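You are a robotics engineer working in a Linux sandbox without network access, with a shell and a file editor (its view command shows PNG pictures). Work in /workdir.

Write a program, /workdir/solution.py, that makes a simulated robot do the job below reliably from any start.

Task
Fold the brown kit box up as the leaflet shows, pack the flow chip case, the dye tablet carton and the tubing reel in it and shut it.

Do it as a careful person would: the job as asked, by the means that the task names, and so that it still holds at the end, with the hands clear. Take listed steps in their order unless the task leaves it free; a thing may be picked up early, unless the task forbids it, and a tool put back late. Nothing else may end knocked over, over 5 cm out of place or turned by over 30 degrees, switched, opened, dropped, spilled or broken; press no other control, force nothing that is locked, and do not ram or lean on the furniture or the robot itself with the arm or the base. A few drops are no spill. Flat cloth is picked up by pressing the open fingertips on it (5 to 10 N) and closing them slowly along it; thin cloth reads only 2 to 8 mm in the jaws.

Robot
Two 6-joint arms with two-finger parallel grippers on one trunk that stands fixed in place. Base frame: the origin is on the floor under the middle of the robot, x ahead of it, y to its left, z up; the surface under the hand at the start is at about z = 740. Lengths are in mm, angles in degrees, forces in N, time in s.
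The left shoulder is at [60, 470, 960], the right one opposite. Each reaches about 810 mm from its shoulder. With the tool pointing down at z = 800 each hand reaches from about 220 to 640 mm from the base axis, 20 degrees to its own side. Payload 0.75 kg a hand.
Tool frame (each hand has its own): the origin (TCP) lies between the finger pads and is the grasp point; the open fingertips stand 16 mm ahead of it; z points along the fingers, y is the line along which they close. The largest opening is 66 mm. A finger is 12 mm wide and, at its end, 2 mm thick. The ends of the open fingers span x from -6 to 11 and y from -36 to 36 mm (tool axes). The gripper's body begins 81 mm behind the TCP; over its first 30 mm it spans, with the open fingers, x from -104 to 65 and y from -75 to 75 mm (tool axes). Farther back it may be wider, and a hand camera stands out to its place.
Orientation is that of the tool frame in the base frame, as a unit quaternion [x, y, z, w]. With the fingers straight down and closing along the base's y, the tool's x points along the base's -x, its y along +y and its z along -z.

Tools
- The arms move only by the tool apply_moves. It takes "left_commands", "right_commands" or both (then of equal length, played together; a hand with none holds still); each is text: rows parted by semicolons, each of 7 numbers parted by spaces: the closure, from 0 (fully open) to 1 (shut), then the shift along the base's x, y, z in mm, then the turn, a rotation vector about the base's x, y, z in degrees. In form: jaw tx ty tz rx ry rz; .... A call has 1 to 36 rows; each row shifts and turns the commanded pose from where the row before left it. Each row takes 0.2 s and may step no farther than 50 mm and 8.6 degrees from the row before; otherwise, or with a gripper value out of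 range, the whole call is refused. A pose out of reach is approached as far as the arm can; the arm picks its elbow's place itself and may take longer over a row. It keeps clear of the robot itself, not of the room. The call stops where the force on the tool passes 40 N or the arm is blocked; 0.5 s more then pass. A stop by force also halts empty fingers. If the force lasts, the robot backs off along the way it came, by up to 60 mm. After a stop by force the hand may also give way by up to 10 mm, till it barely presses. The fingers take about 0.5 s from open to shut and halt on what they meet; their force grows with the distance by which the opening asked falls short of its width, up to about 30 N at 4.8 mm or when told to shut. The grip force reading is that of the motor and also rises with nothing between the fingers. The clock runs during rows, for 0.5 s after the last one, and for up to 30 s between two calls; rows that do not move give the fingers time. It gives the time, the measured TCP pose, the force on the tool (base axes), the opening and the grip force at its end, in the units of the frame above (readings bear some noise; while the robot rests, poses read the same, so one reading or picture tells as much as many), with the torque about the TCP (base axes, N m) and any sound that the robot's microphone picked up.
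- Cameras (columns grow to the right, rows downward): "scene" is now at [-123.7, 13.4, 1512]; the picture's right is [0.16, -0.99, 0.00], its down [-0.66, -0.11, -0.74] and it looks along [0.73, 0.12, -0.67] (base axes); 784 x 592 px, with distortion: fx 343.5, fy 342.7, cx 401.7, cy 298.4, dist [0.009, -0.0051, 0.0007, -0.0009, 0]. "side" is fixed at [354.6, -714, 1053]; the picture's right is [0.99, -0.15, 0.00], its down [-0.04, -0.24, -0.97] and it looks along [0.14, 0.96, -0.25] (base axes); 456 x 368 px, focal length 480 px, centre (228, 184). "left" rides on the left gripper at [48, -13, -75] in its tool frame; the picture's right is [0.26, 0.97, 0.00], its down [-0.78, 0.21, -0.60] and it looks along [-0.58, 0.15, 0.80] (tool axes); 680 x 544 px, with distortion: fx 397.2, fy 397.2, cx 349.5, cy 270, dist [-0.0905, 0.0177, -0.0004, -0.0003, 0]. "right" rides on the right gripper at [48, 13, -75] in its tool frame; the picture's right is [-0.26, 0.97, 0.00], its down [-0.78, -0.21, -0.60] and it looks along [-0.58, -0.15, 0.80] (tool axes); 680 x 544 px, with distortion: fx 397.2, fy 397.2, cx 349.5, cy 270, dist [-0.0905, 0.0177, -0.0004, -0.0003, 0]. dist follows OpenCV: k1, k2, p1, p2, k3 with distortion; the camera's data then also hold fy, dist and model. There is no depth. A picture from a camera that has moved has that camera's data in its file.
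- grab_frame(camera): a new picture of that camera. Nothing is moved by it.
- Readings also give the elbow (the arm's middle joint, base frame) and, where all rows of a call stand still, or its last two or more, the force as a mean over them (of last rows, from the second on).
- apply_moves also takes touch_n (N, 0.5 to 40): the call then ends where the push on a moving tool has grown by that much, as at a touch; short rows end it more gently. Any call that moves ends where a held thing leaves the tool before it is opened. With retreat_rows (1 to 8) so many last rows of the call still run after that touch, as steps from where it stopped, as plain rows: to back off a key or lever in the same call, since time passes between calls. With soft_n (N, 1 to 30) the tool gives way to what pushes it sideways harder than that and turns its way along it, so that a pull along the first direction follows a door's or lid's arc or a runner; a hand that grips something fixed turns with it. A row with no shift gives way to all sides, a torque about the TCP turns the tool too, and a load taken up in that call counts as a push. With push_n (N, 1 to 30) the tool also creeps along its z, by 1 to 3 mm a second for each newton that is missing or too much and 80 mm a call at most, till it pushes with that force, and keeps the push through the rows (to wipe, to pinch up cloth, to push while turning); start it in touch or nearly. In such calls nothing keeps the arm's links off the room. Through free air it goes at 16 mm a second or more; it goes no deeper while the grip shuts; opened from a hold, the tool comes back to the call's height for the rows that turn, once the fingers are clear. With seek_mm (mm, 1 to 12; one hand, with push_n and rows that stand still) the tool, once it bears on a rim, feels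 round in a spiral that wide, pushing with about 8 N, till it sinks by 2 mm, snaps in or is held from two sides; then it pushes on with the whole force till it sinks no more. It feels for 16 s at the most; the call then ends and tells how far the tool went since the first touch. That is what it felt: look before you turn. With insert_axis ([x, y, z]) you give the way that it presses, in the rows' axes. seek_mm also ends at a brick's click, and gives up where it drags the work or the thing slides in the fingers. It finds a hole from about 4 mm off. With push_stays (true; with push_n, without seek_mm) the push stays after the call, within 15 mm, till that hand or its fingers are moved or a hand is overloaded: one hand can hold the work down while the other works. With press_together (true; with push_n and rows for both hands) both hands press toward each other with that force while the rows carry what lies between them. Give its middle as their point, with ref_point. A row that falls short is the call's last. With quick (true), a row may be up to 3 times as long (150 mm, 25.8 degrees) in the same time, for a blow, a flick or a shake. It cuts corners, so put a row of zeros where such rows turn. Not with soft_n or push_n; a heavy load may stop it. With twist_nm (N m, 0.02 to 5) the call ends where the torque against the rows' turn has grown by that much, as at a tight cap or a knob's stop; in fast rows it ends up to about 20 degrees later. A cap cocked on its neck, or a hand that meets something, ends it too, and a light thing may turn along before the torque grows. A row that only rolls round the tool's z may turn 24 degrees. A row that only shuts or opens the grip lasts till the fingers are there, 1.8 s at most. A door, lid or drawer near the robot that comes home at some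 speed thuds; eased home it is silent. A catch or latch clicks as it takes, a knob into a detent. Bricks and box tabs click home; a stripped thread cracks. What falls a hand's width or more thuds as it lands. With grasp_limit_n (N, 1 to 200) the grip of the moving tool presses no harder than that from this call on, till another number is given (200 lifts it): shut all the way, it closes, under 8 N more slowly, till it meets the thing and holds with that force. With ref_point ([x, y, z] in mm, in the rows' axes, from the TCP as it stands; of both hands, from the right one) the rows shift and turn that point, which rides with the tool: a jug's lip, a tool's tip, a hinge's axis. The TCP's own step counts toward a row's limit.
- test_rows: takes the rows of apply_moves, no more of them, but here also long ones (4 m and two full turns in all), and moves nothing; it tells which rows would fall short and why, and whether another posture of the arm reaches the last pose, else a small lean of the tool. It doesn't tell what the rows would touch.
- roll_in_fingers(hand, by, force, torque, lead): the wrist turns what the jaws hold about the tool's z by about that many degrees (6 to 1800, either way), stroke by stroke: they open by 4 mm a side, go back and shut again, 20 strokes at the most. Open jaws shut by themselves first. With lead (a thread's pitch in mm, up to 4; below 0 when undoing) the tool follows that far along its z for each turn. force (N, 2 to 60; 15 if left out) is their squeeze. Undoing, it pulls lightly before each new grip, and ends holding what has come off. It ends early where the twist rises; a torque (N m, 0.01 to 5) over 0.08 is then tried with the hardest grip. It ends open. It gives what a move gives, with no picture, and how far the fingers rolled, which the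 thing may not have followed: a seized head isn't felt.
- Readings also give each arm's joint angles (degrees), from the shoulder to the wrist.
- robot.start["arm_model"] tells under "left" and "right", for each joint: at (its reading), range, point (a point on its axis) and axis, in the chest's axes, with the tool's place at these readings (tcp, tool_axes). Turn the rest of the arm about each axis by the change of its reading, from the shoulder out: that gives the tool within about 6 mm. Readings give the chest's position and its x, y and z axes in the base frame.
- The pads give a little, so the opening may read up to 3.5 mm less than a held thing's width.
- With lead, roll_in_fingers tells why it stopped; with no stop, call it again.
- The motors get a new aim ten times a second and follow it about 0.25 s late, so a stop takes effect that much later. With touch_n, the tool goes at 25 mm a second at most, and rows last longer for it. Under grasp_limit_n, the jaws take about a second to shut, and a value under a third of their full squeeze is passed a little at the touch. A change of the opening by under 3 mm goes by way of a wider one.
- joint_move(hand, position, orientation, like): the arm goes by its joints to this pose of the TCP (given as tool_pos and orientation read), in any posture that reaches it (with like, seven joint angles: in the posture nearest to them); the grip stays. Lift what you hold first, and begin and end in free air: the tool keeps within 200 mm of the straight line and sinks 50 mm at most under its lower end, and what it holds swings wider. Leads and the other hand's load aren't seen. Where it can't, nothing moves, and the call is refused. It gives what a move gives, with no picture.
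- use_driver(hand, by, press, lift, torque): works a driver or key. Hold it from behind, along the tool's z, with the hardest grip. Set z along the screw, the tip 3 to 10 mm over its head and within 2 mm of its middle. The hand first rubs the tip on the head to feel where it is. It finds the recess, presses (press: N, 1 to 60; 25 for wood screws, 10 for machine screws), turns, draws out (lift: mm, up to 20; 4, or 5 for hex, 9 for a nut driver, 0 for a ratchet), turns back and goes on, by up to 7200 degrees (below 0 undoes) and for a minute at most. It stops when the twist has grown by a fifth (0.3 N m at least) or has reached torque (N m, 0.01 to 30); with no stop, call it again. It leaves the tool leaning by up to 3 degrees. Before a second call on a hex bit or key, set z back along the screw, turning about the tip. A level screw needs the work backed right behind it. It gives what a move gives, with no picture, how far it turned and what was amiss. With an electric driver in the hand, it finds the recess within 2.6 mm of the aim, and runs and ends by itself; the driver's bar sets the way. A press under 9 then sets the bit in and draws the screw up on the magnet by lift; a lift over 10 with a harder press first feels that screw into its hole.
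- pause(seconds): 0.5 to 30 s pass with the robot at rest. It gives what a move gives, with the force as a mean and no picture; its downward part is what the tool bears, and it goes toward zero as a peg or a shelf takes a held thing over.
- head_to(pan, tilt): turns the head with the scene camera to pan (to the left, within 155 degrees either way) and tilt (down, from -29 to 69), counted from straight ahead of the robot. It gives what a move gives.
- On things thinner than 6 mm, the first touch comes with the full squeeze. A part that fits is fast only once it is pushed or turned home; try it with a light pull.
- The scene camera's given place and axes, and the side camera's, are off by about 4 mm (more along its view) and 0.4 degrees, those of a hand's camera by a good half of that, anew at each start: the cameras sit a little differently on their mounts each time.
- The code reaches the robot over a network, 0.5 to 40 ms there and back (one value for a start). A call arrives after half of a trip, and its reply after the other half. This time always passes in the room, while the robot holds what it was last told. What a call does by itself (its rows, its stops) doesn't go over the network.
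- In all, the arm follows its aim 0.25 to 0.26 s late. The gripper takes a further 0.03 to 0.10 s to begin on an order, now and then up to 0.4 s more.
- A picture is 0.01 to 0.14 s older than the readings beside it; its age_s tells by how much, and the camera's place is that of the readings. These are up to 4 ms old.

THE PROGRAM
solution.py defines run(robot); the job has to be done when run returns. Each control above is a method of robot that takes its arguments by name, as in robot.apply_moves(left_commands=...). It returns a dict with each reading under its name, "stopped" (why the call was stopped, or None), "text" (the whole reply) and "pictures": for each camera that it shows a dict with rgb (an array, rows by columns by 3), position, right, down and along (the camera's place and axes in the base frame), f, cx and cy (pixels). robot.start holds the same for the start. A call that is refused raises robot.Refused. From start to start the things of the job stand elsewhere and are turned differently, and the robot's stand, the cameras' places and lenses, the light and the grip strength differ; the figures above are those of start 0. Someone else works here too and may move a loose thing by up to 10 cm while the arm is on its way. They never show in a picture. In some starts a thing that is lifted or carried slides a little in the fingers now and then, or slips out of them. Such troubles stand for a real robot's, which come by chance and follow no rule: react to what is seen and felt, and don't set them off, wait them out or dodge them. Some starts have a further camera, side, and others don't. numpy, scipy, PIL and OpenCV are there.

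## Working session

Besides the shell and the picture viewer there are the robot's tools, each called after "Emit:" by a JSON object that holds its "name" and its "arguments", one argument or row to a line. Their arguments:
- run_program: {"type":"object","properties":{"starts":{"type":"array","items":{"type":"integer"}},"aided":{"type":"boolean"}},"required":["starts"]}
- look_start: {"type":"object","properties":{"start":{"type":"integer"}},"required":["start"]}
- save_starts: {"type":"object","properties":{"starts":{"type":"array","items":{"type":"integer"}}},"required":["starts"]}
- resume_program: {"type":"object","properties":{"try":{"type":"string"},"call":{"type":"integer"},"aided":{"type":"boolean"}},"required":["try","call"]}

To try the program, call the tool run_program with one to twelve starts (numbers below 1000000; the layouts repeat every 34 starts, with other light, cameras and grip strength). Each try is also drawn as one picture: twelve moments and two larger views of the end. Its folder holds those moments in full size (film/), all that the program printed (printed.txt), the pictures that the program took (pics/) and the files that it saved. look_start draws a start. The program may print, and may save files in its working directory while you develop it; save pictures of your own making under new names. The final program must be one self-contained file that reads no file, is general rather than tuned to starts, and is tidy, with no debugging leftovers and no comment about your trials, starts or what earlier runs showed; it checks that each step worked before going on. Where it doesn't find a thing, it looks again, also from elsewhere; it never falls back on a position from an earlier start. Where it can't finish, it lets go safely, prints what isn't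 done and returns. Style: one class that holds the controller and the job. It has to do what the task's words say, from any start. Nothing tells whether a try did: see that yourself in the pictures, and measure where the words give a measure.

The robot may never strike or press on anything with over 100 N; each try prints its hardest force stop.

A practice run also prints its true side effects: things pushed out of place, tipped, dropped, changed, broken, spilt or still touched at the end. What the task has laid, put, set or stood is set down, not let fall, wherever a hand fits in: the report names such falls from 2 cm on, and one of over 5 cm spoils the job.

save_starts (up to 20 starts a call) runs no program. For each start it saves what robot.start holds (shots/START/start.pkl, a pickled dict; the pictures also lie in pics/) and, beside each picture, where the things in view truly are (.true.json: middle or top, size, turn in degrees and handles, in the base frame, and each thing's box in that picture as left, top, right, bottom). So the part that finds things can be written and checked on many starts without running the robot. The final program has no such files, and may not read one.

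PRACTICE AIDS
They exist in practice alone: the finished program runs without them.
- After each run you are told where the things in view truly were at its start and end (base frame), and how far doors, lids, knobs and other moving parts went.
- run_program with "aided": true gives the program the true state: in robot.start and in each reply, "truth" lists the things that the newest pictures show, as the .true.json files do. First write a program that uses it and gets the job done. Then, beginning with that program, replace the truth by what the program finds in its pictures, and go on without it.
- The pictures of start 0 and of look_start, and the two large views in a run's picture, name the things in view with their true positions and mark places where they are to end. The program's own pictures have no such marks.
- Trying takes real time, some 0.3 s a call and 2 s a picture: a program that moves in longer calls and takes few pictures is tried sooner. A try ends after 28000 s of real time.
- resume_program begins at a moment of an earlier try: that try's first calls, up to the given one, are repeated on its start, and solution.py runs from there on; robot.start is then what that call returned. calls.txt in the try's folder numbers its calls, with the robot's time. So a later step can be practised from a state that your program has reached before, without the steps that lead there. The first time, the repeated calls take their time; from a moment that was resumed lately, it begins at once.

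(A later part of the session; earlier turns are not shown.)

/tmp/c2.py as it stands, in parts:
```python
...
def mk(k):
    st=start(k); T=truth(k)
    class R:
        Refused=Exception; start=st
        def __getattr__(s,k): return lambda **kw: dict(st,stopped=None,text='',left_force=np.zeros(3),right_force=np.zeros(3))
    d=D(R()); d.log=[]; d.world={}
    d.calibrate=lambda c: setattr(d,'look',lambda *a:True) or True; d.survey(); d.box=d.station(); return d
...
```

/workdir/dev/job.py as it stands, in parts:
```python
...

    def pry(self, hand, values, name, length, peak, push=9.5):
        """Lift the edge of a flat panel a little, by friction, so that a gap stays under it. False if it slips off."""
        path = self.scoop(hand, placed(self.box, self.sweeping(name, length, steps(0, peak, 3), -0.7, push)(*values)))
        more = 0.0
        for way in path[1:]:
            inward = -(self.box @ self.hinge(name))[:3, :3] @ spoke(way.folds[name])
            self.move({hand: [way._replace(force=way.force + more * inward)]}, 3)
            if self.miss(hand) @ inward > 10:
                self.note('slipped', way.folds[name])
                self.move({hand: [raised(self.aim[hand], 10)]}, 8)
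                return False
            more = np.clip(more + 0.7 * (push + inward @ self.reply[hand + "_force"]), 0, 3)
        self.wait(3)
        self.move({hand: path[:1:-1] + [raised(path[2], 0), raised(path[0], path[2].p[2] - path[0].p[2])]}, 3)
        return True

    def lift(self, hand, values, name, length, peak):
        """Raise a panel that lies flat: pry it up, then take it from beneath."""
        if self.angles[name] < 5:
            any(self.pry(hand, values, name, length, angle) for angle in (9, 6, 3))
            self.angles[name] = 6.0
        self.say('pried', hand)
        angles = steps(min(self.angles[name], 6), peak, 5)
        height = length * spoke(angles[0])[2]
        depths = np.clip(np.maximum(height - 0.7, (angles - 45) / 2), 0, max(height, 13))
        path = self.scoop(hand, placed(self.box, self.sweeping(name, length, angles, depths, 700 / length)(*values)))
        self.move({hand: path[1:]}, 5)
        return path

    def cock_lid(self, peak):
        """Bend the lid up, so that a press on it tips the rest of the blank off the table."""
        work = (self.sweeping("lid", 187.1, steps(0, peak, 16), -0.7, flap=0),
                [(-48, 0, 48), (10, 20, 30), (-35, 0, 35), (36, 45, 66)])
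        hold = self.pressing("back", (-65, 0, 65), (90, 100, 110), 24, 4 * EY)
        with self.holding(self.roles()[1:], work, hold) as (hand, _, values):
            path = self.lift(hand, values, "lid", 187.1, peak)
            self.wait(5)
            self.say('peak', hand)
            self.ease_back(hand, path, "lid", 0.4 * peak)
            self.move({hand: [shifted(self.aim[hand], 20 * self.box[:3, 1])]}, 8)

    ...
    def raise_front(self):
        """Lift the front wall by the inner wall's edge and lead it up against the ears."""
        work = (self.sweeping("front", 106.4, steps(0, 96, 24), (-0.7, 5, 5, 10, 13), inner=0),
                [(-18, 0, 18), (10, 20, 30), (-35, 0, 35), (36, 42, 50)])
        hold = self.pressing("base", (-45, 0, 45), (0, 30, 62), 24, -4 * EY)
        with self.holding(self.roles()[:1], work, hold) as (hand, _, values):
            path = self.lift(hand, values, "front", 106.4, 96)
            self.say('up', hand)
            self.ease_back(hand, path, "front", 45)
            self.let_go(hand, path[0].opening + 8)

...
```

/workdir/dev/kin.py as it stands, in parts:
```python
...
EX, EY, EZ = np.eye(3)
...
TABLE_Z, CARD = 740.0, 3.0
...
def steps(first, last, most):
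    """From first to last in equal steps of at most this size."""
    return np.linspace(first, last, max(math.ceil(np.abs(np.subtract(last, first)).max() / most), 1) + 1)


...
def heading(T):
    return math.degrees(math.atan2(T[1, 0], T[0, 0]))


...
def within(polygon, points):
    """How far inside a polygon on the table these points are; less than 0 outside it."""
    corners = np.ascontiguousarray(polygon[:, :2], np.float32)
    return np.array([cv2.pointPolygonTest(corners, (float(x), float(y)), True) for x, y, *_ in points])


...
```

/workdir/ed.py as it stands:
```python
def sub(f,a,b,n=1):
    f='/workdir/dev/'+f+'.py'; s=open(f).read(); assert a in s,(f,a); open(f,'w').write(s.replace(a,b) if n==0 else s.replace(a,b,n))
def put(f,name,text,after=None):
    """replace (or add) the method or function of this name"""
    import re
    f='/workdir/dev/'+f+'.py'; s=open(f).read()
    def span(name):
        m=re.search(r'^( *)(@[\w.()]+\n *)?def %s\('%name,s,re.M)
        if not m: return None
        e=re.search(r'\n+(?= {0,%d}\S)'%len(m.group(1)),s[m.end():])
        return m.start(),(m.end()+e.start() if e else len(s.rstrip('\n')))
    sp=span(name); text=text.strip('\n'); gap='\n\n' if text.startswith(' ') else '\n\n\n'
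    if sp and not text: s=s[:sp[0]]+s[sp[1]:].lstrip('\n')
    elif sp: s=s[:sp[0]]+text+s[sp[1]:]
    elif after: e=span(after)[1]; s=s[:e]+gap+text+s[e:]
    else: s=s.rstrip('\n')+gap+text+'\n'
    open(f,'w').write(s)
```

Emit:
{"name": "resume_program", "arguments": {
  "try": "056_start16",
  "call": 89,
  "aided": true
}}

```text
start 16: the program ran to its end; ended at 376 s after 106 calls; force stops 0; side effects: none; picture: runs/059_start16/film.png
truly, at the start (base frame, mm): brown kit box middle [348.0, 130.0, 741.0], turned 154.0 degrees; flow chip case middle [569.0, 272.0, 749.0], turned -50.0 degrees; brown kit box inside top [347.0, 129.0, 743.0], turned 154.0 degrees; dye tablet carton middle [346.0, 414.0, 749.0], turned 8.0 degrees; tubing reel middle [565.0, -316.0, 749.0], turned -107.0 degrees; brown kit box lid middle [261.0, -49.0, 741.0], turned to -0.0 degrees (shut 90.0, open 0.0); brown kit box back wall middle [303.0, 38.0, 741.0], turned to -0.0 degrees (shut 90.0, open 0.0); brown kit box left lid wing middle [346.0, -94.0, 741.0], turned to 0.0 degrees (shut 90.0, open 0.0); brown kit box left back ear middle [400.0, -8.0, 741.0], turned to 0.0 degrees (shut 90.0, open 0.0); brown kit box right lid wing middle [173.0, -10.0, 741.0], turned to 0.0 degrees (shut 90.0, open 0.0); brown kit box lid flap middle [220.0, -132.0, 741.0], turned to 0.0 degrees (shut 90.0, open 0.0); brown kit box right back ear middle [207.0, 85.0, 741.0], turned to 0.0 degrees (shut 90.0, open 0.0); brown kit box inner wall middle [418.0, 274.0, 741.0], turned to -0.0 degrees (shut 90.0, open 0.0); brown kit box left side middle [444.0, 83.0, 741.0], turned to -0.0 degrees (shut 90.0, open 0.0); brown kit box wall top middle [405.0, 248.0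, 741.0], turned to -0.0 degrees (shut 90.0, open 0.0); brown kit box right side middle [252.0, 177.0, 741.0], turned to -0.0 degrees (shut 90.0, open 0.0)
truly, at the end (base frame, mm): brown kit box middle [387.0, 66.0, 741.0], turned 179.0 degrees; flow chip case middle [530.0, 339.0, 749.0], turned 24.0 degrees; brown kit box inside top [387.0, 64.0, 743.0], turned 179.0 degrees; dye tablet carton middle [346.0, 414.0, 749.0], turned 8.0 degrees; tubing reel middle [565.0, -316.0, 749.0], turned -107.0 degrees; brown kit box inner wall middle [390.0, 225.0, 744.0], turned to 1.2 degrees (shut 90.0, open 0.0); brown kit box lid flap middle [381.0, -226.0, 742.0], turned to 0.9 degrees (shut 90.0, open 0.0); brown kit box wall top middle [389.0, 197.0, 742.0], turned to 1.1 degrees (shut 90.0, open 0.0); brown kit box front wall middle [389.0, 168.0, 742.0], turned to 0.7 degrees (shut 90.0, open 0.0); brown kit box right front ear middle [282.0, 170.0, 742.0], turned to -0.0 degrees (shut 90.0, open 0.0); brown kit box lid middle [383.0, -133.0, 741.0], turned to 0.0 degrees (shut 90.0, open 0.0); brown kit box right lid wing middle [286.0, -135.0, 742.0], turned to 0.1 degrees (shut 90.0, open 0.0); brown kit box left front ear middle [496.0, 166.0, 742.0], turned to -0.0 degrees (shut 90.0, open 0.0); brown kit box left lid wing middle [479.0, -138.0, 742.0], turned to 0.1 degrees (shut 90.0, open 0.0); brown kit box right side middle [279.0, 68.0, 742.0], turned to 0.2 degrees (shut 90.0, open 0.0); brown kit box back wall middle [385.0, -36.0, 741.0], turned to -0.0 degrees (shut 90.0, open 0.0)
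truly, parts that move: brown kit box lid turns from 90 (shut) to 0 (open) degrees: -0 at the start, -0.1 to 11.7 on the way, 0 at the end; brown kit box back wall turns from 90 (shut) to 0 (open) degrees: -0 at the start, -0 to 0.1 on the way, -0 at the end; brown kit box left lid wing turns from 90 (shut) to 0 (open) degrees: 0 at the start, 0 to 0.1 on the way, 0.1 at the end; brown kit box left back ear turns from 90 (shut) to 0 (open) degrees: 0 at the start, 0 to 0.1 on the way, 0.1 at the end; brown kit box right lid wing turns from 90 (shut) to 0 (open) degrees: 0 at the start, 0 to 0.1 on the way, 0.1 at the end; brown kit box lid flap turns from 90 (shut) to 0 (open) degrees: 0 at the start, 0 to 3.1 on the way, 0.9 at the end; brown kit box right back ear turns from 90 (shut) to 0 (open) degrees: 0 at the start, 0 to 0.2 on the way, 0.2 at the end; brown kit box inner wall turns from 90 (shut) to 0 (open) degrees: -0 at the start, -0 to 6.7 on the way, 1.2 at the end
```

```bash
cd /workdir && cat runs/059_start16/notes.txt | cut -c1-200
```

```text
[89] plan left 0.08 [-1.  0. 20.  0. 42.]
[104] front 3 True box 388 62 741 y177 t0 front=0.9 inner=0.7 top=1.0
[114] front 6 True box 389 63 741 y177 t0 front=0.8 inner=1.3 top=1.2
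[125] front 9 True box 389 63 741 y177 t0 front=0.8 inner=1.3 top=1.2
[137] front 12 True box 389 63 741 y177 t0 front=0.8 inner=1.3 top=1.2
[142] plan right 0.12 [ 1.  0. 20.  0. 45.]
[157] lid 3 True box 388 64 741 y177 t0 front=0.7
[167] lid 6 True box 388 65 741 y178 t0 flap=1.4 front=0.7
[178] lid 9 True box 387 66 741 y178 t0 flap=1.3 front=0.7
[190] lid 12 True box 386 66 741 y179 t0 flap=0.9 front=0.7
```

```bash
cd /workdir && cat > p.py <<'E'
from ed import *
sub('job','''    def pry(self, hand, values, name, length, peak, push=9.5):''','''    def pry(self, hand, values, name, length, angle, push):''')
sub('job','''steps(0, peak, 3), -0.7, push)''','''steps(0, angle, 4), -0.7, push)''')
sub('job','''any(self.pry(hand, values, name, length, angle) for angle in (9, 6, 3))''','''any(self.pry(hand, values, name, length, pried, push) for push in (10.5, 11.5, 12))''')
sub('job','''def lift(self, hand, values, name, length, peak):
        """Raise a panel that lies flat: pry it up, then take it from beneath."""''','''def lift(self, hand, values, name, length, pried, peak):
        """Raise a panel that lies flat: pry it up to the first angle, then take it from beneath to the second."""''')
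sub('job','self.lift(hand, values, "lid", 187.1, peak)','self.lift(hand, values, "lid", 187.1, 20, peak)')
sub('job','self.lift(hand, values, "front", 106.4, 96)','self.lift(hand, values, "front", 106.4, 6, 96)')
sub('job','(90, 100, 110), 24, 4 * EY)','(90, 100, 110), 24, 5 * EY)')
sub('job','"_force"]), 0, 3)','"_force"]), 0, 4)')
E
python3 p.py; cat dev/vis.py; cat c2.py
```

```text
    # ------------------------------------------------------------------ cameras

    def look(self, name):
        """A new picture, with its camera's calibrated pose as T."""
        cam = dict(self.call("grab_frame", camera=name)["pictures"][name], name=name)
        U, _, V = np.linalg.svd(np.column_stack([cam["right"], cam["down"], cam["along"]]))
        cam["given"] = pose(U @ V, cam["position"])
        cam.setdefault("fy", cam["f"])
        cam["dist"] = np.asarray(cam.get("dist", np.zeros(5)), float)
        if name in HANDS:
            cam["angles"] = self.read_angles(name)
            cam["given"] = inverse(self.read_pose(name)) @ cam["given"]
        cam["T"] = self.camera_pose(cam, self.offset, self.stand, self.mount)
        return self.prepare(cam)

    def prepare(self, cam):
        """Add the mask of what is not the black robot, the colours with the table's as 1, and their warmth."""
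        smooth = cv2.GaussianBlur(cam["rgb"].astype(np.float32), (0, 0), 0.8) + 1
        light = smooth.max(-1)
        if cam["name"] not in self.grey:
            seen = self.sample(smooth, project(cam, TOP_VIEW[40:140, 60:-60])).reshape(-1, 3)
            seen = seen[seen.max(1) > 0.6 * np.percentile(seen[seen.any(1)], 90)]
            seen = seen[np.argsort(seen[:, 0] / seen[:, 2])]
            self.grey[cam["name"]] = np.median(seen[:len(seen) // 3], 0)
        cam["colour"] = smooth / self.grey[cam["name"]]
        red, _, blue = cam["colour"].transpose(2, 0, 1)
        cam["warmth"], cam["brown"] = red - blue, (red - blue) / (red + blue)
        bright = (light > 0.55 * self.grey[cam["name"]].max()).astype(np.uint8)
        bright = cv2.morphologyEx(bright, cv2.MORPH_CLOSE, np.ones((9, 9)))
        cam["free"] = cv2.erode(bright, np.ones((7, 7)), borderValue=0)
        return cam

    @staticmethod
    def camera_pose(cam, offset, stand, mount):
        name = cam["name"]
        carrier = stand[name] @ arm_frames(name, cam["angles"] + offset[name])[-1] if name in HANDS else np.eye(4)
        return nudged(carrier @ cam["given"], mount.get(name, np.zeros(6)))

    @staticmethod
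    def sample(image, pixels):
        pixels = pixels.astype(np.float32)
        return cv2.remap(image, pixels[..., 0], pixels[..., 1], cv2.INTER_LINEAR, borderValue=0)

    def find_blank(self, cam):
        """Look for the flat blank all over the table."""
        pixels = project(cam, TOP_VIEW)
        likeness = np.where(self.sample(cam["brown"], pixels) > 0.17, 1, -1) * self.sample(cam["free"], pixels)
        self.box, cover = best_place(likeness, OUTLINE, range(0, 360, 2))
        return cover > 0.4

    def find_room(self, cam):
        """Find the table's outline and the leaflet that stands on it."""
        pixels = project(cam, TOP_VIEW)
        brown, light, free = (self.sample(image, pixels) for image in (cam["brown"], cam["colour"][..., 1], cam["free"]))
        blank = within(footprint(self.box), TOP_VIEW.reshape(-1, 3)).reshape(brown.shape)
        bare = (np.abs(cv2.blur(brown, (3, 3))) < 0.025) & (np.abs(light - 1) < 0.25)
        parts = cv2.connectedComponents(cv2.morphologyEx(np.uint8(bare), cv2.MORPH_OPEN, np.ones((7, 7))))[1]
        top = np.isin(parts, parts[(blank > -60) & (parts > 0)])
        hull = cv2.convexHull(np.argwhere(top))[:, 0]
        self.table = TOP_VIEW[hull[:, 0], hull[:, 1]]
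        paper = cv2.fillConvexPoly(np.zeros(top.shape), hull[:, ::-1], 1) * (brown > 0.03) * (blank < -10)
        foot = np.array([(0, -0.5), (0, 0.5), (8 * CELL, 0.5), (8 * CELL, -0.5)]) * [1, LEAFLET_WIDTH]
        T, cover = best_place(paper * np.roll(bare, 8, 0) - bare, foot, range(-50, 51, 2))
        board = shell((0, -LEAFLET_WIDTH / 2 - 15, 0), (1, LEAFLET_WIDTH / 2 + 15, LEAFLET_HEIGHT), 20)
        board = board[board[:, 0] == 0]
        self.leaflet = carry(T, board + LEAFLET_LEAN * board[:, 2:] * EX) if cover > 0.12 else NOWHERE
        return T, cover

    def find_thing(self, cam, name):
        """How well a thing's colour and its white label fill its outline, and the frame of its middle, or None."""
        hue, saturation, value = cv2.split(cv2.cvtColor(cam["colour"], cv2.COLOR_RGB2HSV))
        size, corners = SIZES[name], corners_of(name)
        disc, z = size[0] == size[1], self.box[2, 3] + size[2] / 2
        coloured = (np.abs(wrap(hue - HUES[name])) < (8 if disc else 16)) & (saturation > (0.42 if disc else 0.25)) & (value * saturation > 0.08)
        lid = self.box @ panel_frame("lid", self.angles)
        if carry(inverse(lid), cam["T"][:3, 3])[2] < 0:  # the print on the lid's outside has the case's colours
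            coloured &= cv2.fillPoly(np.ones(hue.shape), [np.int32(project(cam, carry(lid, RIMS["lid"])))], 0) > 0
        _, _, stats, middles = cv2.connectedComponentsWithStats(cv2.morphologyEx(np.uint8(coloured), cv2.MORPH_CLOSE, np.ones((3, 3))))
        best = (0.5, None)
        for k in np.argsort(-stats[1:, 4])[:4] + 1:
            x, y, _ = place = on_level(cam, middles[k], z + 5)[0]
            scale = cam["f"] / np.linalg.norm(place - cam["T"][:3, 3])
            if stats[k, 4] < 120 * scale ** 2 or within(self.table, [place])[0] < -120:
                continue
            low = np.maximum(middles[k] - 90 * scale, 0).astype(int)
            crop = np.s_[low[1]:int(middles[k, 1] + 90 * scale), low[0]:int(middles[k, 0] + 90 * scale)]
            pale = cam["colour"][crop].min(-1)
            neutral = np.abs(cam["brown"][crop]) < 0.08
            table, label = np.percentile(np.append(pale[neutral & (pale > 0.6)], 1), (45, 98.5))
            white = neutral & (pale > max(1.07 * table, 0.55 * table + 0.45 * label))
            likeness = np.float32(coloured[crop] | white & (not disc))
            likeness = cv2.morphologyEx(likeness, cv2.MORPH_CLOSE, np.ones([2 * int(3 * scale) + 5] * 2))
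            likeness *= coloured[crop] | (np.abs(cam["brown"][crop]) < 0.15) | disc
            likeness = (1.5 * likeness - 0.5 + coloured[crop]) * np.maximum(cam["free"][crop], likeness)

            def cover(at):
                pixels = project(cam, carry(flat(at[0], at[1], z, at[2]), corners[1::2] if disc else corners)) - low
                hull = cv2.convexHull(np.int32(16 * pixels))
                stencil = cv2.fillConvexPoly(np.zeros(likeness.shape, np.uint8), hull, 255, cv2.LINE_AA, 4)
                return (stencil * likeness).sum() / cv2.contourArea(hull)

            starts = itertools.product(x + np.arange(-24, 25, 8), y + np.arange(-24, 25, 8), [0] if disc else range(0, 180, 15))
            (x, y, yaw), score = climb(cover, max(starts, key=cover), np.diag([4, 4, 8 * (not disc)]), 5)
            best = max(best, (score, flat(x, y, z, yaw)), key=lambda found: found[0])
        return best

    def outline_matches(self, cam, box, reach):
        """Points of the flat blank's outline, the card edges found near them and the normals, in pixels."""
        points, outward = [], []
        for a, b in zip(OUTLINE, np.roll(OUTLINE, -1, 0)):
            d = unit(b - a)
            for t in np.arange(3, np.linalg.norm(b - a) - 2.9, 4):
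                points.append([*(a + d * t), CARD])
                outward.append([d[1], -d[0], 0])
        points, outward = np.array(points), np.array(outward)
        at = project(cam, carry(box, points))
        tangent = project(cam, carry(box, points + np.cross(EZ, outward))) - at
        normal = tangent[:, ::-1] * [-1, 1] / (np.linalg.norm(tangent, axis=1, keepdims=True) + 1e-9)
        shifts = np.arange(-reach - 2, reach + 2.01, 0.5)
        line = at[:, None] + shifts[:, None] * normal[:, None]
        warmth, free = self.sample(cam["warmth"], line), self.sample(cam["free"], line)
        drop = (warmth[:, :-4] - warmth[:, 4:]) * free[:, 2:-2]
        k = drop[:, 1:-1].argmax(1) + 1
        a, b, c = (drop[np.arange(len(k)), k + i] for i in (-1, 0, 1))
        shift = shifts[k + 2] + 0.25 * (a - c) / np.minimum(a - 2 * b + c, -1e-6)
        good = (b > 0.075) & (a <= b) & (c <= b) & (a > 0) & (c > 0)
        return points[good], (at + shift[:, None] * normal)[good], normal[good]

    def fit_camera(self, cam, reaches):
        """Move the camera till the blank's outline fits; gives the matches that then agree."""
        for reach in reaches:
            points, found, normal = self.outline_matches(cam, self.box, reach)
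            if len(points) < 40:
                return None

            def misses(x):
                return ((project({**cam, "T": nudged(cam["T"], x)}, carry(self.box, points)) - found) * normal).sum(1)

            x = least_squares(lambda x: np.append(misses(x), x * 0.15), np.zeros(6), loss="cauchy",
                              f_scale=reach / 6, max_nfev=20).x
            agree = np.abs(misses(x)) < 0.6
            cam = {**cam, "T": nudged(cam["T"], x)}
        return (points[agree], found[agree], normal[agree]) if agree.mean() > 0.75 and agree.sum() > 70 else None

    def adjust(self, views, errors, box):
        """Fit the arms' and cameras' errors and the blank's place, counted from box, to the views of the blank."""

        def split(x):
            stand = {h: pose(from_rotvec([*e[3:], 0]), SHOULDER[h] + e[:3]) @ pose(p=-SHOULDER[h])
                     for h, e in zip(HANDS, x[12:22].reshape(2, 5))}
            return (dict(zip(HANDS, x[:12].reshape(2, 6))), stand,
                    dict(zip(HANDS + ("scene",), x[22:40].reshape(3, 6))), nudged(box, [*x[40:43], 0, 0, x[43]]))

        def misses(x):
            offset, stand, mount, blank = split(x)
            parts = [x / ERROR_SPREAD]
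            for cam, (points, found, normal) in views:
                T = self.camera_pose(cam, offset, stand, mount)
                parts.append(((project({**cam, "T": T}, carry(blank, points)) - found) * normal).sum(1) / 1.5)
            return np.concatenate(parts)

        fit = least_squares(misses, errors, method="lm", max_nfev=6 * len(errors))
        self.offset, self.stand, self.mount, self.box = split(fit.x)
        for hand in HANDS:
            T = self.tip(hand, self.posture[hand] - self.trim[hand])
            self.aim[hand] = Way(T[:3, 3], T[:3, :3])
        self.residual = 1.5 * np.sqrt(np.mean(fit.fun[len(errors):] ** 2))
        return fit.x

    def viewpoint(self, hand, target, R, distance):
        """The waypoint from which the hand's camera has the target just beyond the fingertips."""
        eye, gaze = R @ ([48, -13 * SIDE[hand], -75] - TIP), R @ unit([-0.42, 0.11 * SIDE[hand], 0.9])
        return Way(target - distance * gaze - eye, R)

    def next_viewpoint(self, hand, taken, rng):
        """A viewpoint over the blank, within easy reach, that is most unlike the postures taken."""
        best, score = self.aim[hand], -1
        for _ in range(120):
            R = from_rotvec([*rng.uniform(-32, 32, 2), 0]) @ turn(EZ, rng.uniform(-180, 180)) @ DOWN
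            target = carry(self.box, [0, rng.uniform(-40, 130), 0])
            view = self.viewpoint(hand, target, R, rng.uniform(230, 320))
            p, q = view.p, self.solve(hand, view)
            body = p - 120 * R[:, 2]
            if (q is None or q[2] < 30 or q[4] < 25 or p[2] < TABLE_Z + 70 or unit(target - p)[2] > -0.72
                    or not 270 < body[0] < self.box[0, 3] + 70 or p[0] < 250 or SIDE[hand] * body[1] < -120
                    or min(clearance(view, self.leaflet)) < 40):
                continue
            novelty = min([np.linalg.norm((q - t) * [1, 1.5, 1.5, 1, 1, 0.5]) for t in taken] + [-abs(q[5]) + 400])
            if novelty > score and self.plan({hand: [view]}, 45):
                best, score = view, novelty
        return best

    def calibrate(self, scene):
        """Look at the flat blank from several postures to learn where the fingers truly are.

        False if too little of it was seen, or if it has been moved meanwhile."""
        views = [(scene, self.fit_camera(scene, (8, 4, 2)))]
        if views[0][1] is None:
            return False
        rng, errors, box = np.random.default_rng(0), 0 * ERROR_SPREAD, self.box
        for hand in HANDS:
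            taken = []
            while len(taken) < 12 and sum(cam["name"] == hand for cam, _ in views) < 7:
                self.reach(hand, [self.next_viewpoint(hand, taken, rng)], 50)
                taken.append(self.posture[hand])
                cam = self.look(hand)
                matches = self.fit_camera(cam, (45, 30, 15, 8, 4, 3))
                if matches:
                    views.append((cam, matches))
                    errors = self.adjust(views, errors, box)
            self.park(hand)
            before = self.box
            seen = self.track([self.look("scene")]) and sum(cam["name"] == hand for cam, _ in views) > 3
            if not seen or np.abs(difference(before, self.box) * [1, 1, 0, 0, 0, 3]).max() > 3:
                return False
            self.box = before
        return True

    def card_view(self, cam, margin):
        """The part of a picture round the box, with maps of card (1) against table (-1) and of the edges on the card."""
        points = self.card_points({})[1][::4]
        pixels = project(cam, carry(self.box, np.vstack([points + margin * way for way in (EX, -EX, EY, -EY, EZ)])))
        low, high = np.clip([pixels.min(0), pixels.max(0)], [[0], [9]], [[500], [999]]).astype(int)
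        crop = np.s_[low[1]:high[1], low[0]:high[0]]
        brown = cam["brown"][crop]
        near = cv2.dilate(np.uint8(brown > 0.15), np.ones((7, 7)))
        known = (cam["free"][crop] | near) & cv2.erode(np.uint8(brown > -0.12), np.ones((9, 9)))
        for way in [self.aim[hand] for hand in HANDS if hand != cam["name"]]:
            for part in [shell(*corners, 999) @ way.R.T + way.p for corners in HAND] + [finger_corners(way, (0, 60, FINGER))]:
                cv2.fillConvexPoly(known, cv2.convexHull(np.int32(project(cam, part) - low)), 0)
        dy, dx = np.gradient(np.log(cam["colour"][crop][..., 2]))
        edges = cv2.GaussianBlur(np.dstack([dy * dy, -2 * dx * dy, dx * dx]) / (dx * dx + dy * dy + 0.0016)[..., None], (0, 0), 1)
        weight = np.float32(known) * (4 if cam["name"] == "scene" else 1)
        return dict(cam, cx=cam["cx"] - low[0], cy=cam["cy"] - low[1], weight=weight,
                    card=np.clip((brown - 0.11) / 0.08, -1, 1) * weight,
                    edges=5 * (edges - np.float32([0.25, 0, 0.25])) * (near * weight)[..., None])

    def agreement(self, views, box, angles):
        """How much card the box covers in these views, how well its visible cut edges lie on edges, and its area."""
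        frames = box @ np.array([panel_frame(name, angles) for name in PANELS])
        slabs = SLABS @ frames.transpose(0, 2, 1)
        ends = CUT_EDGES[:, 1:].reshape(-1, 2, 4) @ frames[CUT_EDGES[:, 0].astype(int)].transpose(0, 2, 1)
        unfolded = np.linalg.inv(frames)[:, :3] + np.outer([MAP_ORIGIN, MAP_ORIGIN, -CARD / 2], [0, 0, 0, 1])
        middles, total = unfolded @ ends[:, 0].T, np.zeros(3)
        for cam in views:
            stencil = np.zeros(cam["card"].shape, np.uint8)
            for corners in np.int32(16 * project(cam, slabs[..., :3])):
                cv2.fillConvexPoly(stencil, cv2.convexHull(corners), 1, shift=4)
            eye = unfolded @ cam["T"][:, 3]
            share = eye[:, 2:] / (eye[:, 2:] - middles[:, 2] + 1e-9)
            panel, edge = np.nonzero((share > 0) & (share < 0.994))
            crossing = eye[panel] + share[panel, edge, None] * (middles[panel, :, edge] - eye[panel])
            u, v, _ = np.clip(crossing, 0, 511).astype(int).T
            pixels = project(cam, np.delete(ends, edge[PANEL_MAPS[panel, v, u] > 0], 0)[..., :3])
            x, y = (pixels[:, 1] - pixels[:, 0]).T
            along = np.column_stack([x * x, x * y, y * y]) / (np.hypot(x, y)[:, None] + 1e-9)
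            card, area = (cv2.countNonZero(stencil) * cv2.mean(cam[layer], stencil)[0] for layer in ("card", "weight"))
            total += card, np.sum(along * self.sample(cam["edges"], pixels[None, :, 0])), area
        return total

    def track(self, pictures, *names):
        """Fit the box's place and the angles of its creases to pictures; the named creases may stand at any angle.

        False if the box is not to be made out in them."""
        locked = FRONT_DONE if self.angles["front"] > 80 else ()
        bent = [name for name in PANELS if (self.angles[name] > 20 or name == "lid") and name not in (*names, *locked)]
        free = [*names] + bent * (len(pictures) == len(CAMERAS))
        expected = np.array([*self.box[:2, 3], heading(self.box)] + [self.angles[name] for name in free])
        moves = np.diag([4.0, 4.0, 2.0] + [6.0] * len(free))
        trades = [moves[k] * a - moves[k + 1] * b for k in range(3, 2 + len(names)) for a, b in ((1, 1.25), (0.5, 2))]

        def state(x):
            return flat(x[0], x[1], self.box[2, 3], x[2]), {**self.angles, **dict(zip(free, x[3:]))}

        def score(x):
            named, others = np.split(((x - expected)[3:] / 4) ** 2, [len(names)])
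            doubt = 35 * np.log1p(named).sum() + 15 * others.sum() + 50 * np.sum((x[3:] - np.clip(x[3:], -2, 110)) ** 2)
            return self.agreement(views, *state(x))[:2].sum() - doubt

        views = [self.card_view(pictures[0], 130)]
        x = climb(score, expected, 4 * moves[:3], 3)[0]
        places = [x] + [expected] * int(np.abs(x - expected).max() > 4)
        views = [self.card_view(cam, 20 + 45 * bool(names) + np.abs(x - expected)[:3] @ [1, 1, 4]) for cam in pictures]
        scan = itertools.product(range(0, 111, 10 if names[1:] else 4), repeat=len(names[:2]))
        x = max(places + [np.r_[x[:3], angles, x[3 + len(angles):]] for angles in scan for x in places], key=score)
        if names[2:]:
            x = max([x] + [np.r_[x[:5], angle, x[6:]] for angle in range(0, 111, 10)], key=score)
        found = state(climb(score, x, np.vstack([moves, *trades]), 4)[0])
        card, _, area = self.agreement(views, *found)
        self.score = card / max(area, 1)
        if card > 0.6 * area:
            self.box, self.angles = found
            self.angles.update(FRONT_DONE if self.angles["front"] > 80 else {})
        return card > 0.6 * area

import sys,re
s=open('/workdir/dry.py').read()
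s=s.replace("for o in mp.Pool(2).imap(job,map(int,sys.argv[1:])): print(o)","")
exec(s)
def mk(k):
    st=start(k); T=truth(k)
    class R:
        Refused=Exception; start=st
        def __getattr__(s,k): return lambda **kw: dict(st,stopped=None,text='',left_force=np.zeros(3),right_force=np.zeros(3))
    d=D(R()); d.log=[]; d.world={}
    d.calibrate=lambda c: setattr(d,'look',lambda *a:True) or True; d.survey(); d.box=d.station(); return d
class Got(Exception): pass
def cost(d,action,*a):
    def arrange(planner,folds=()):
        old=d.angles; d.angles={**old,**dict(folds)}; p=planner(); d.angles=old; raise Got(p)
    d.arrange=arrange
    try: action(*a)
    except Got as g: return g.args[0]
_s=open('/workdir/dev/dbg.py').read(); _a=_s.index('    def why'); _b=_s.index('    def state')
import textwrap; exec(textwrap.dedent(_s[_a:_b])); D.why=why
```

```bash
cd /workdir && grep -E "^(21|30|32|23) " /tmp/dry_all.txt | cut -c1-420; cat > t16.py <<'E'
exec(open('/workdir/c2.py').read())
import sys
def one(k):
    d=mk(k); foot=d.leaflet[d.leaflet[:,2]<TABLE_Z+5]
    xs=[min(x for x in range(100,500,4) if within(d.table,[(x,y)])[0]>0) for y in (-200,0,200)]
    return '%d leaf %s %s table x %s station %s %d'%(k,foot[0,:2].round(),foot[-1,:2].round(),xs,d.box[:2,3],heading(d.box)%360)
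for o in mp.Pool(2).imap(one,[21,30,32,23,18,17]): print(o)
E
OMP_NUM_THREADS=1 python3 t16.py
```

```text
21 (90s): @320,60,180 start_:side+<4.2 0,0,0> start_:side+=4.2 [start_:side+ SETBACK the hands have no room] start_:side+<4.2 0,0,0> start_:side+=4.2 [start_:side+ SETBACK the hands have no room] start_:side+<4.2 0,0,0> start_:side+=4.2 [start_:side+ SETBACK the hands have no room] start_:side+<4.2 0,0,0> start_:side+=4.2 [start_:side+ SETBACK the hands have no room] start_:side+<4.2 0,0,0> start_:side+=4.2 [start_:s
23 (69s): @385,60,180 start_:side+<1.1 28,0,0> fold_e:fear-<0.9 0,0,-12> [roll_o: press 50.62387587860004 [ -1. ] [roll_o: SETBACK no free way for the ri] [roll_o: press 50.47569846513705 [  1. ] [roll_o: SETBACK no free way for the ri] [roll_o: press 50.74181474145545 [ -1. ] [roll_o: SETBACK no free way for the ri] [roll_o: press 50.61278648316677 [  1. ] [roll_o: SETBACK no free way for the ri] [roll_o: press 50.8
30 (190s): @370,60,176 start_:side-<1.1 0,0,12> start_:side+<2.5 0,0,0> start_:side+=2.5 fold_e:fear-<1.5 0,0,-12> lead_p:wing-<2.1 -28,0,0> lead_p:wing-=0.9 fold_o:wing+<3.8 56,0,0> fold_o:wing-<3.0 -56,0,0> move_t:dye t/slide=1.7 move_t:tubin/travel=1.1 move_t:tubin/travel=1.1
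32 (14s): @315,60,180 start_:side-<3.9 0,0,0> start_:side-=3.9 [start_:side- SETBACK the hands have no room] start_:side-<4.0 0,0,0> start_:side-=4.0 [start_:side- SETBACK the hands have no room] start_:side-<3.9 0,0,0> start_:side-=3.9 [start_:side- SETBACK the hands have no room] start_:side-<3.9 0,0,0> start_:side-=3.9 [start_:side- SETBACK the hands have no room] start_:side-<4.0 0,0,0> start_:side-=4.0 [start_:s
21 leaf [ 602. -340.] [478.  92.] table x [224, 224, 224] station [320.  60.] 180
30 leaf [ 508. -292.] [556. 156.] table x [232, 232, 232] station [370.  60.] 176
32 leaf [ 472. -181.] [472. 269.] table x [232, 232, 232] station [315.  60.] 180
23 leaf [ 695. -292.] [601. 148.] table x [252, 252, 252] station [385.  60.] 180
18 leaf [ 608. -477.] [608. -27.] table x [216, 220, 220] station [390.  60.] 180
17 leaf [ 663. -134.] [585. 310.] table x [232, 232, 232] station [390.  60.] 180
```

```bash
cd /workdir && for s in 14 15 17 18 20; do echo "== $s"; sed -n '/DO roll_over/,/DO fold_ear/p' runs/056_start$s/notes.txt | grep -E "plan|squeezed|rocked|press|heard|=>" | cut -c1-150; done; cut -c1-230 /tmp/dry_all.txt | grep -vE "^(21|30|32|23) " | sed 's/move_t:[a-z ]*\/\(travel\|slide\)=[0-9.]*//g'
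```

```text
== 14
[394] plan left 0.22 [-1. 38. 20. 10.]
[428] squeezed inner=63 side-=90 top=96 | err [1 6 6] F [ 1  1 13] o 20
[429] heard: click, click
[430] rocked front=90 inner=101 top=80 | err [0 8 7] F [ 5 -4  8] o 13
[441] => 
== 15
[407] plan left 0.20 [-1. 38. 20. 15.]
[439] squeezed inner=62 | err [0 6 6] F [ 0  2 13] o 20
[441] rocked front=90 inner=102 top=78 | err [-1  7  7] F [ 2 -2  9] o 13
[442] heard: click, click
[443] rocked  | err [0 7 5] F [ 2 -2  5] o 13
[453] => box=[ 366   63  742 -177    0] inner=99
== 17
[349] plan left 0.18 [-1. 38. 20. 15.]
[381] squeezed inner=62 | err [0 4 8] F [ 2 -1 14] o 19
[383] rocked inner=104 top=77 | err [-2  7  8] F [ 4 -3  8] o 13
[384] heard: click, click
[385] rocked inner=99 top=82 | err [-2  6  6] F [ 3 -3  5] o 13
[395] => 
== 18
[380] plan left 0.23 [-1. 38. 19. 10.]
[412] squeezed inner=62 | err [0 4 4] F [ 2  0 10] o 20
[413] heard: click, click
[414] rocked front=90 inner=100 top=80 | err [-1  6  7] F [ 5 -5  7] o 13
[424] => 
== 20
[362] plan left 0.25 [-1. 37. 19. 14.]
[395] squeezed inner=62 | err [1 6 7] F [-1  2 12] o 20
[397] rocked front=90 inner=102 top=78 | err [0 7 8] F [ 5 -3  9] o 13
[398] heard: click, click
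[399] rocked inner=99 top=81 | err [0 7 5] F [ 7 -4  7] o 13
[409] => 
0 (79s): @390,60,180 move_t:tubin<1.2 0,-35,0>   
1 (125s): @380,60,180 start_:side+<1.7 28,0,0> raise_:<1.0 0,35,0> move_t:tubin<3.9 -28,-70,0>   
2 (62s): @390,60,180 move_t:tubin<1.2 0,-35,0> 
3 (101s): @420,50,180 raise_:<1.1 0,35,0> move_t:tubin<3.7 0,-70,12> 
4 (76s): @390,-60,0   move_t:dye t<49.6 0,70,0> 
5 (73s): @390,50,180  move_t:tubin<1.0 0,-35,0> 
6 (144s): @375,60,183 start_:side+<2.5 28,0,0> fold_e:fear-<1.1 -28,0,-12> fold_o:wing+<1.2 28,35,0> move_t:tubin<4.8 -28,-70,0> 
7 (191s): @390,-60,0 raise_:<1.1 0,0,12> fold_o:wing-<1.6 56,0,0>   move_t:dye t<49.8 0,0,0> move_t:dye t=49.8 [move_t:dye t SETBACK the hands have no room] move_t:dye t<49.8 0,0,0> mo
8 (84s): @390,60,180 move_t:tubin<1.2 0,-35,0> 
9 (78s): @420,60,180 fold_e:fear-<1.0 -28,-35,0>
10 (80s): @390,60,180 move_t:tubin<1.7 0,-35,0> 
11 (128s): @390,60,180 raise_:<0.9 0,0,0> raise_:=0.9 move_t:tubin<2.0 0,-35,0> 
12 (70s): @420,50,180 move_t:tubin<1.9 -28,-35,0>   
13 (88s): @390,60,180 move_t:tubin<1.2 0,-35,0>   
14 (83s): @390,60,180 move_t:tubin<1.2 0,-35,0>   
15 (86s): @390,60,180 move_t:tubin<1.1 -28,-35,0>  move_t:tubin=1.6
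16 (84s): @390,60,180 move_t:tubin<1.7 -56,0,0> 
17 (153s): @390,60,183 start_:side+<0.9 28,0,0> fold_e:fear-<1.5 -28,-35,-12> fold_o:wing+<1.2 28,35,0> move_t:tubin<2.7 -28,-35,0>   
18 (129s): @380,60,180 start_:side+<1.7 28,0,0> raise_:<0.9 0,0,0> raise_:=0.9  [move_t:flow  SETBACK the hands cannot slide] move_t:tubin<1.7 -28,-35,0>   move_t
19 (137s): @380,60,180 start_:side+<1.7 28,0,0> fold_e:fear-<0.9 -28,0,0> raise_:<0.9 0,0,0> raise_:=0.9 move_t:tubin<1.0 0,-35,0> 
20 (76s): @390,60,180  move_t:tubin<1.6 0,-35,0> 
22 (86s): @420,60,180 fold_e:fear-<1.0 0,-35,-12>  
24 (86s): @390,60,180 move_t:tubin<1.7 -28,-35,0>  
25 (125s): @360,60,180 start_:side+<4.3 56,0,0> fold_e:fear-<1.3 -28,-35,0> fold_o:flap<1.4 0,35,0> move_t:tubin<1.2 0,-35,0> 
26 (79s): @390,60,180 move_t:tubin<1.2 0,-35,0>   
27 (97s): @425,60,180 fold_e:fear-<1.1 -28,-35,0> fold_o:wing+<0.9 0,35,0> move_t:tubin<1.3 0,-35,0> 
28 (118s): @390,60,180 raise_:<1.1 28,0,0> move_t:tubin<2.3 -56,-35,0> 
29 (96s): @390,60,183 start_:side+<0.9 28,0,0> fold_e:fear-<1.4 0,0,-12> [roll_o: press 1.0105249465512474 [  1.] move_t:tubin<2.7 -28,-35,0>  move_t:tubin=1.0
31 (62s): @390,60,180 move_t:tubin<1.2 0,-35,0>   
33 (60s): @390,60,180 move_t:tubin<1.2 0,-35,0> 
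```

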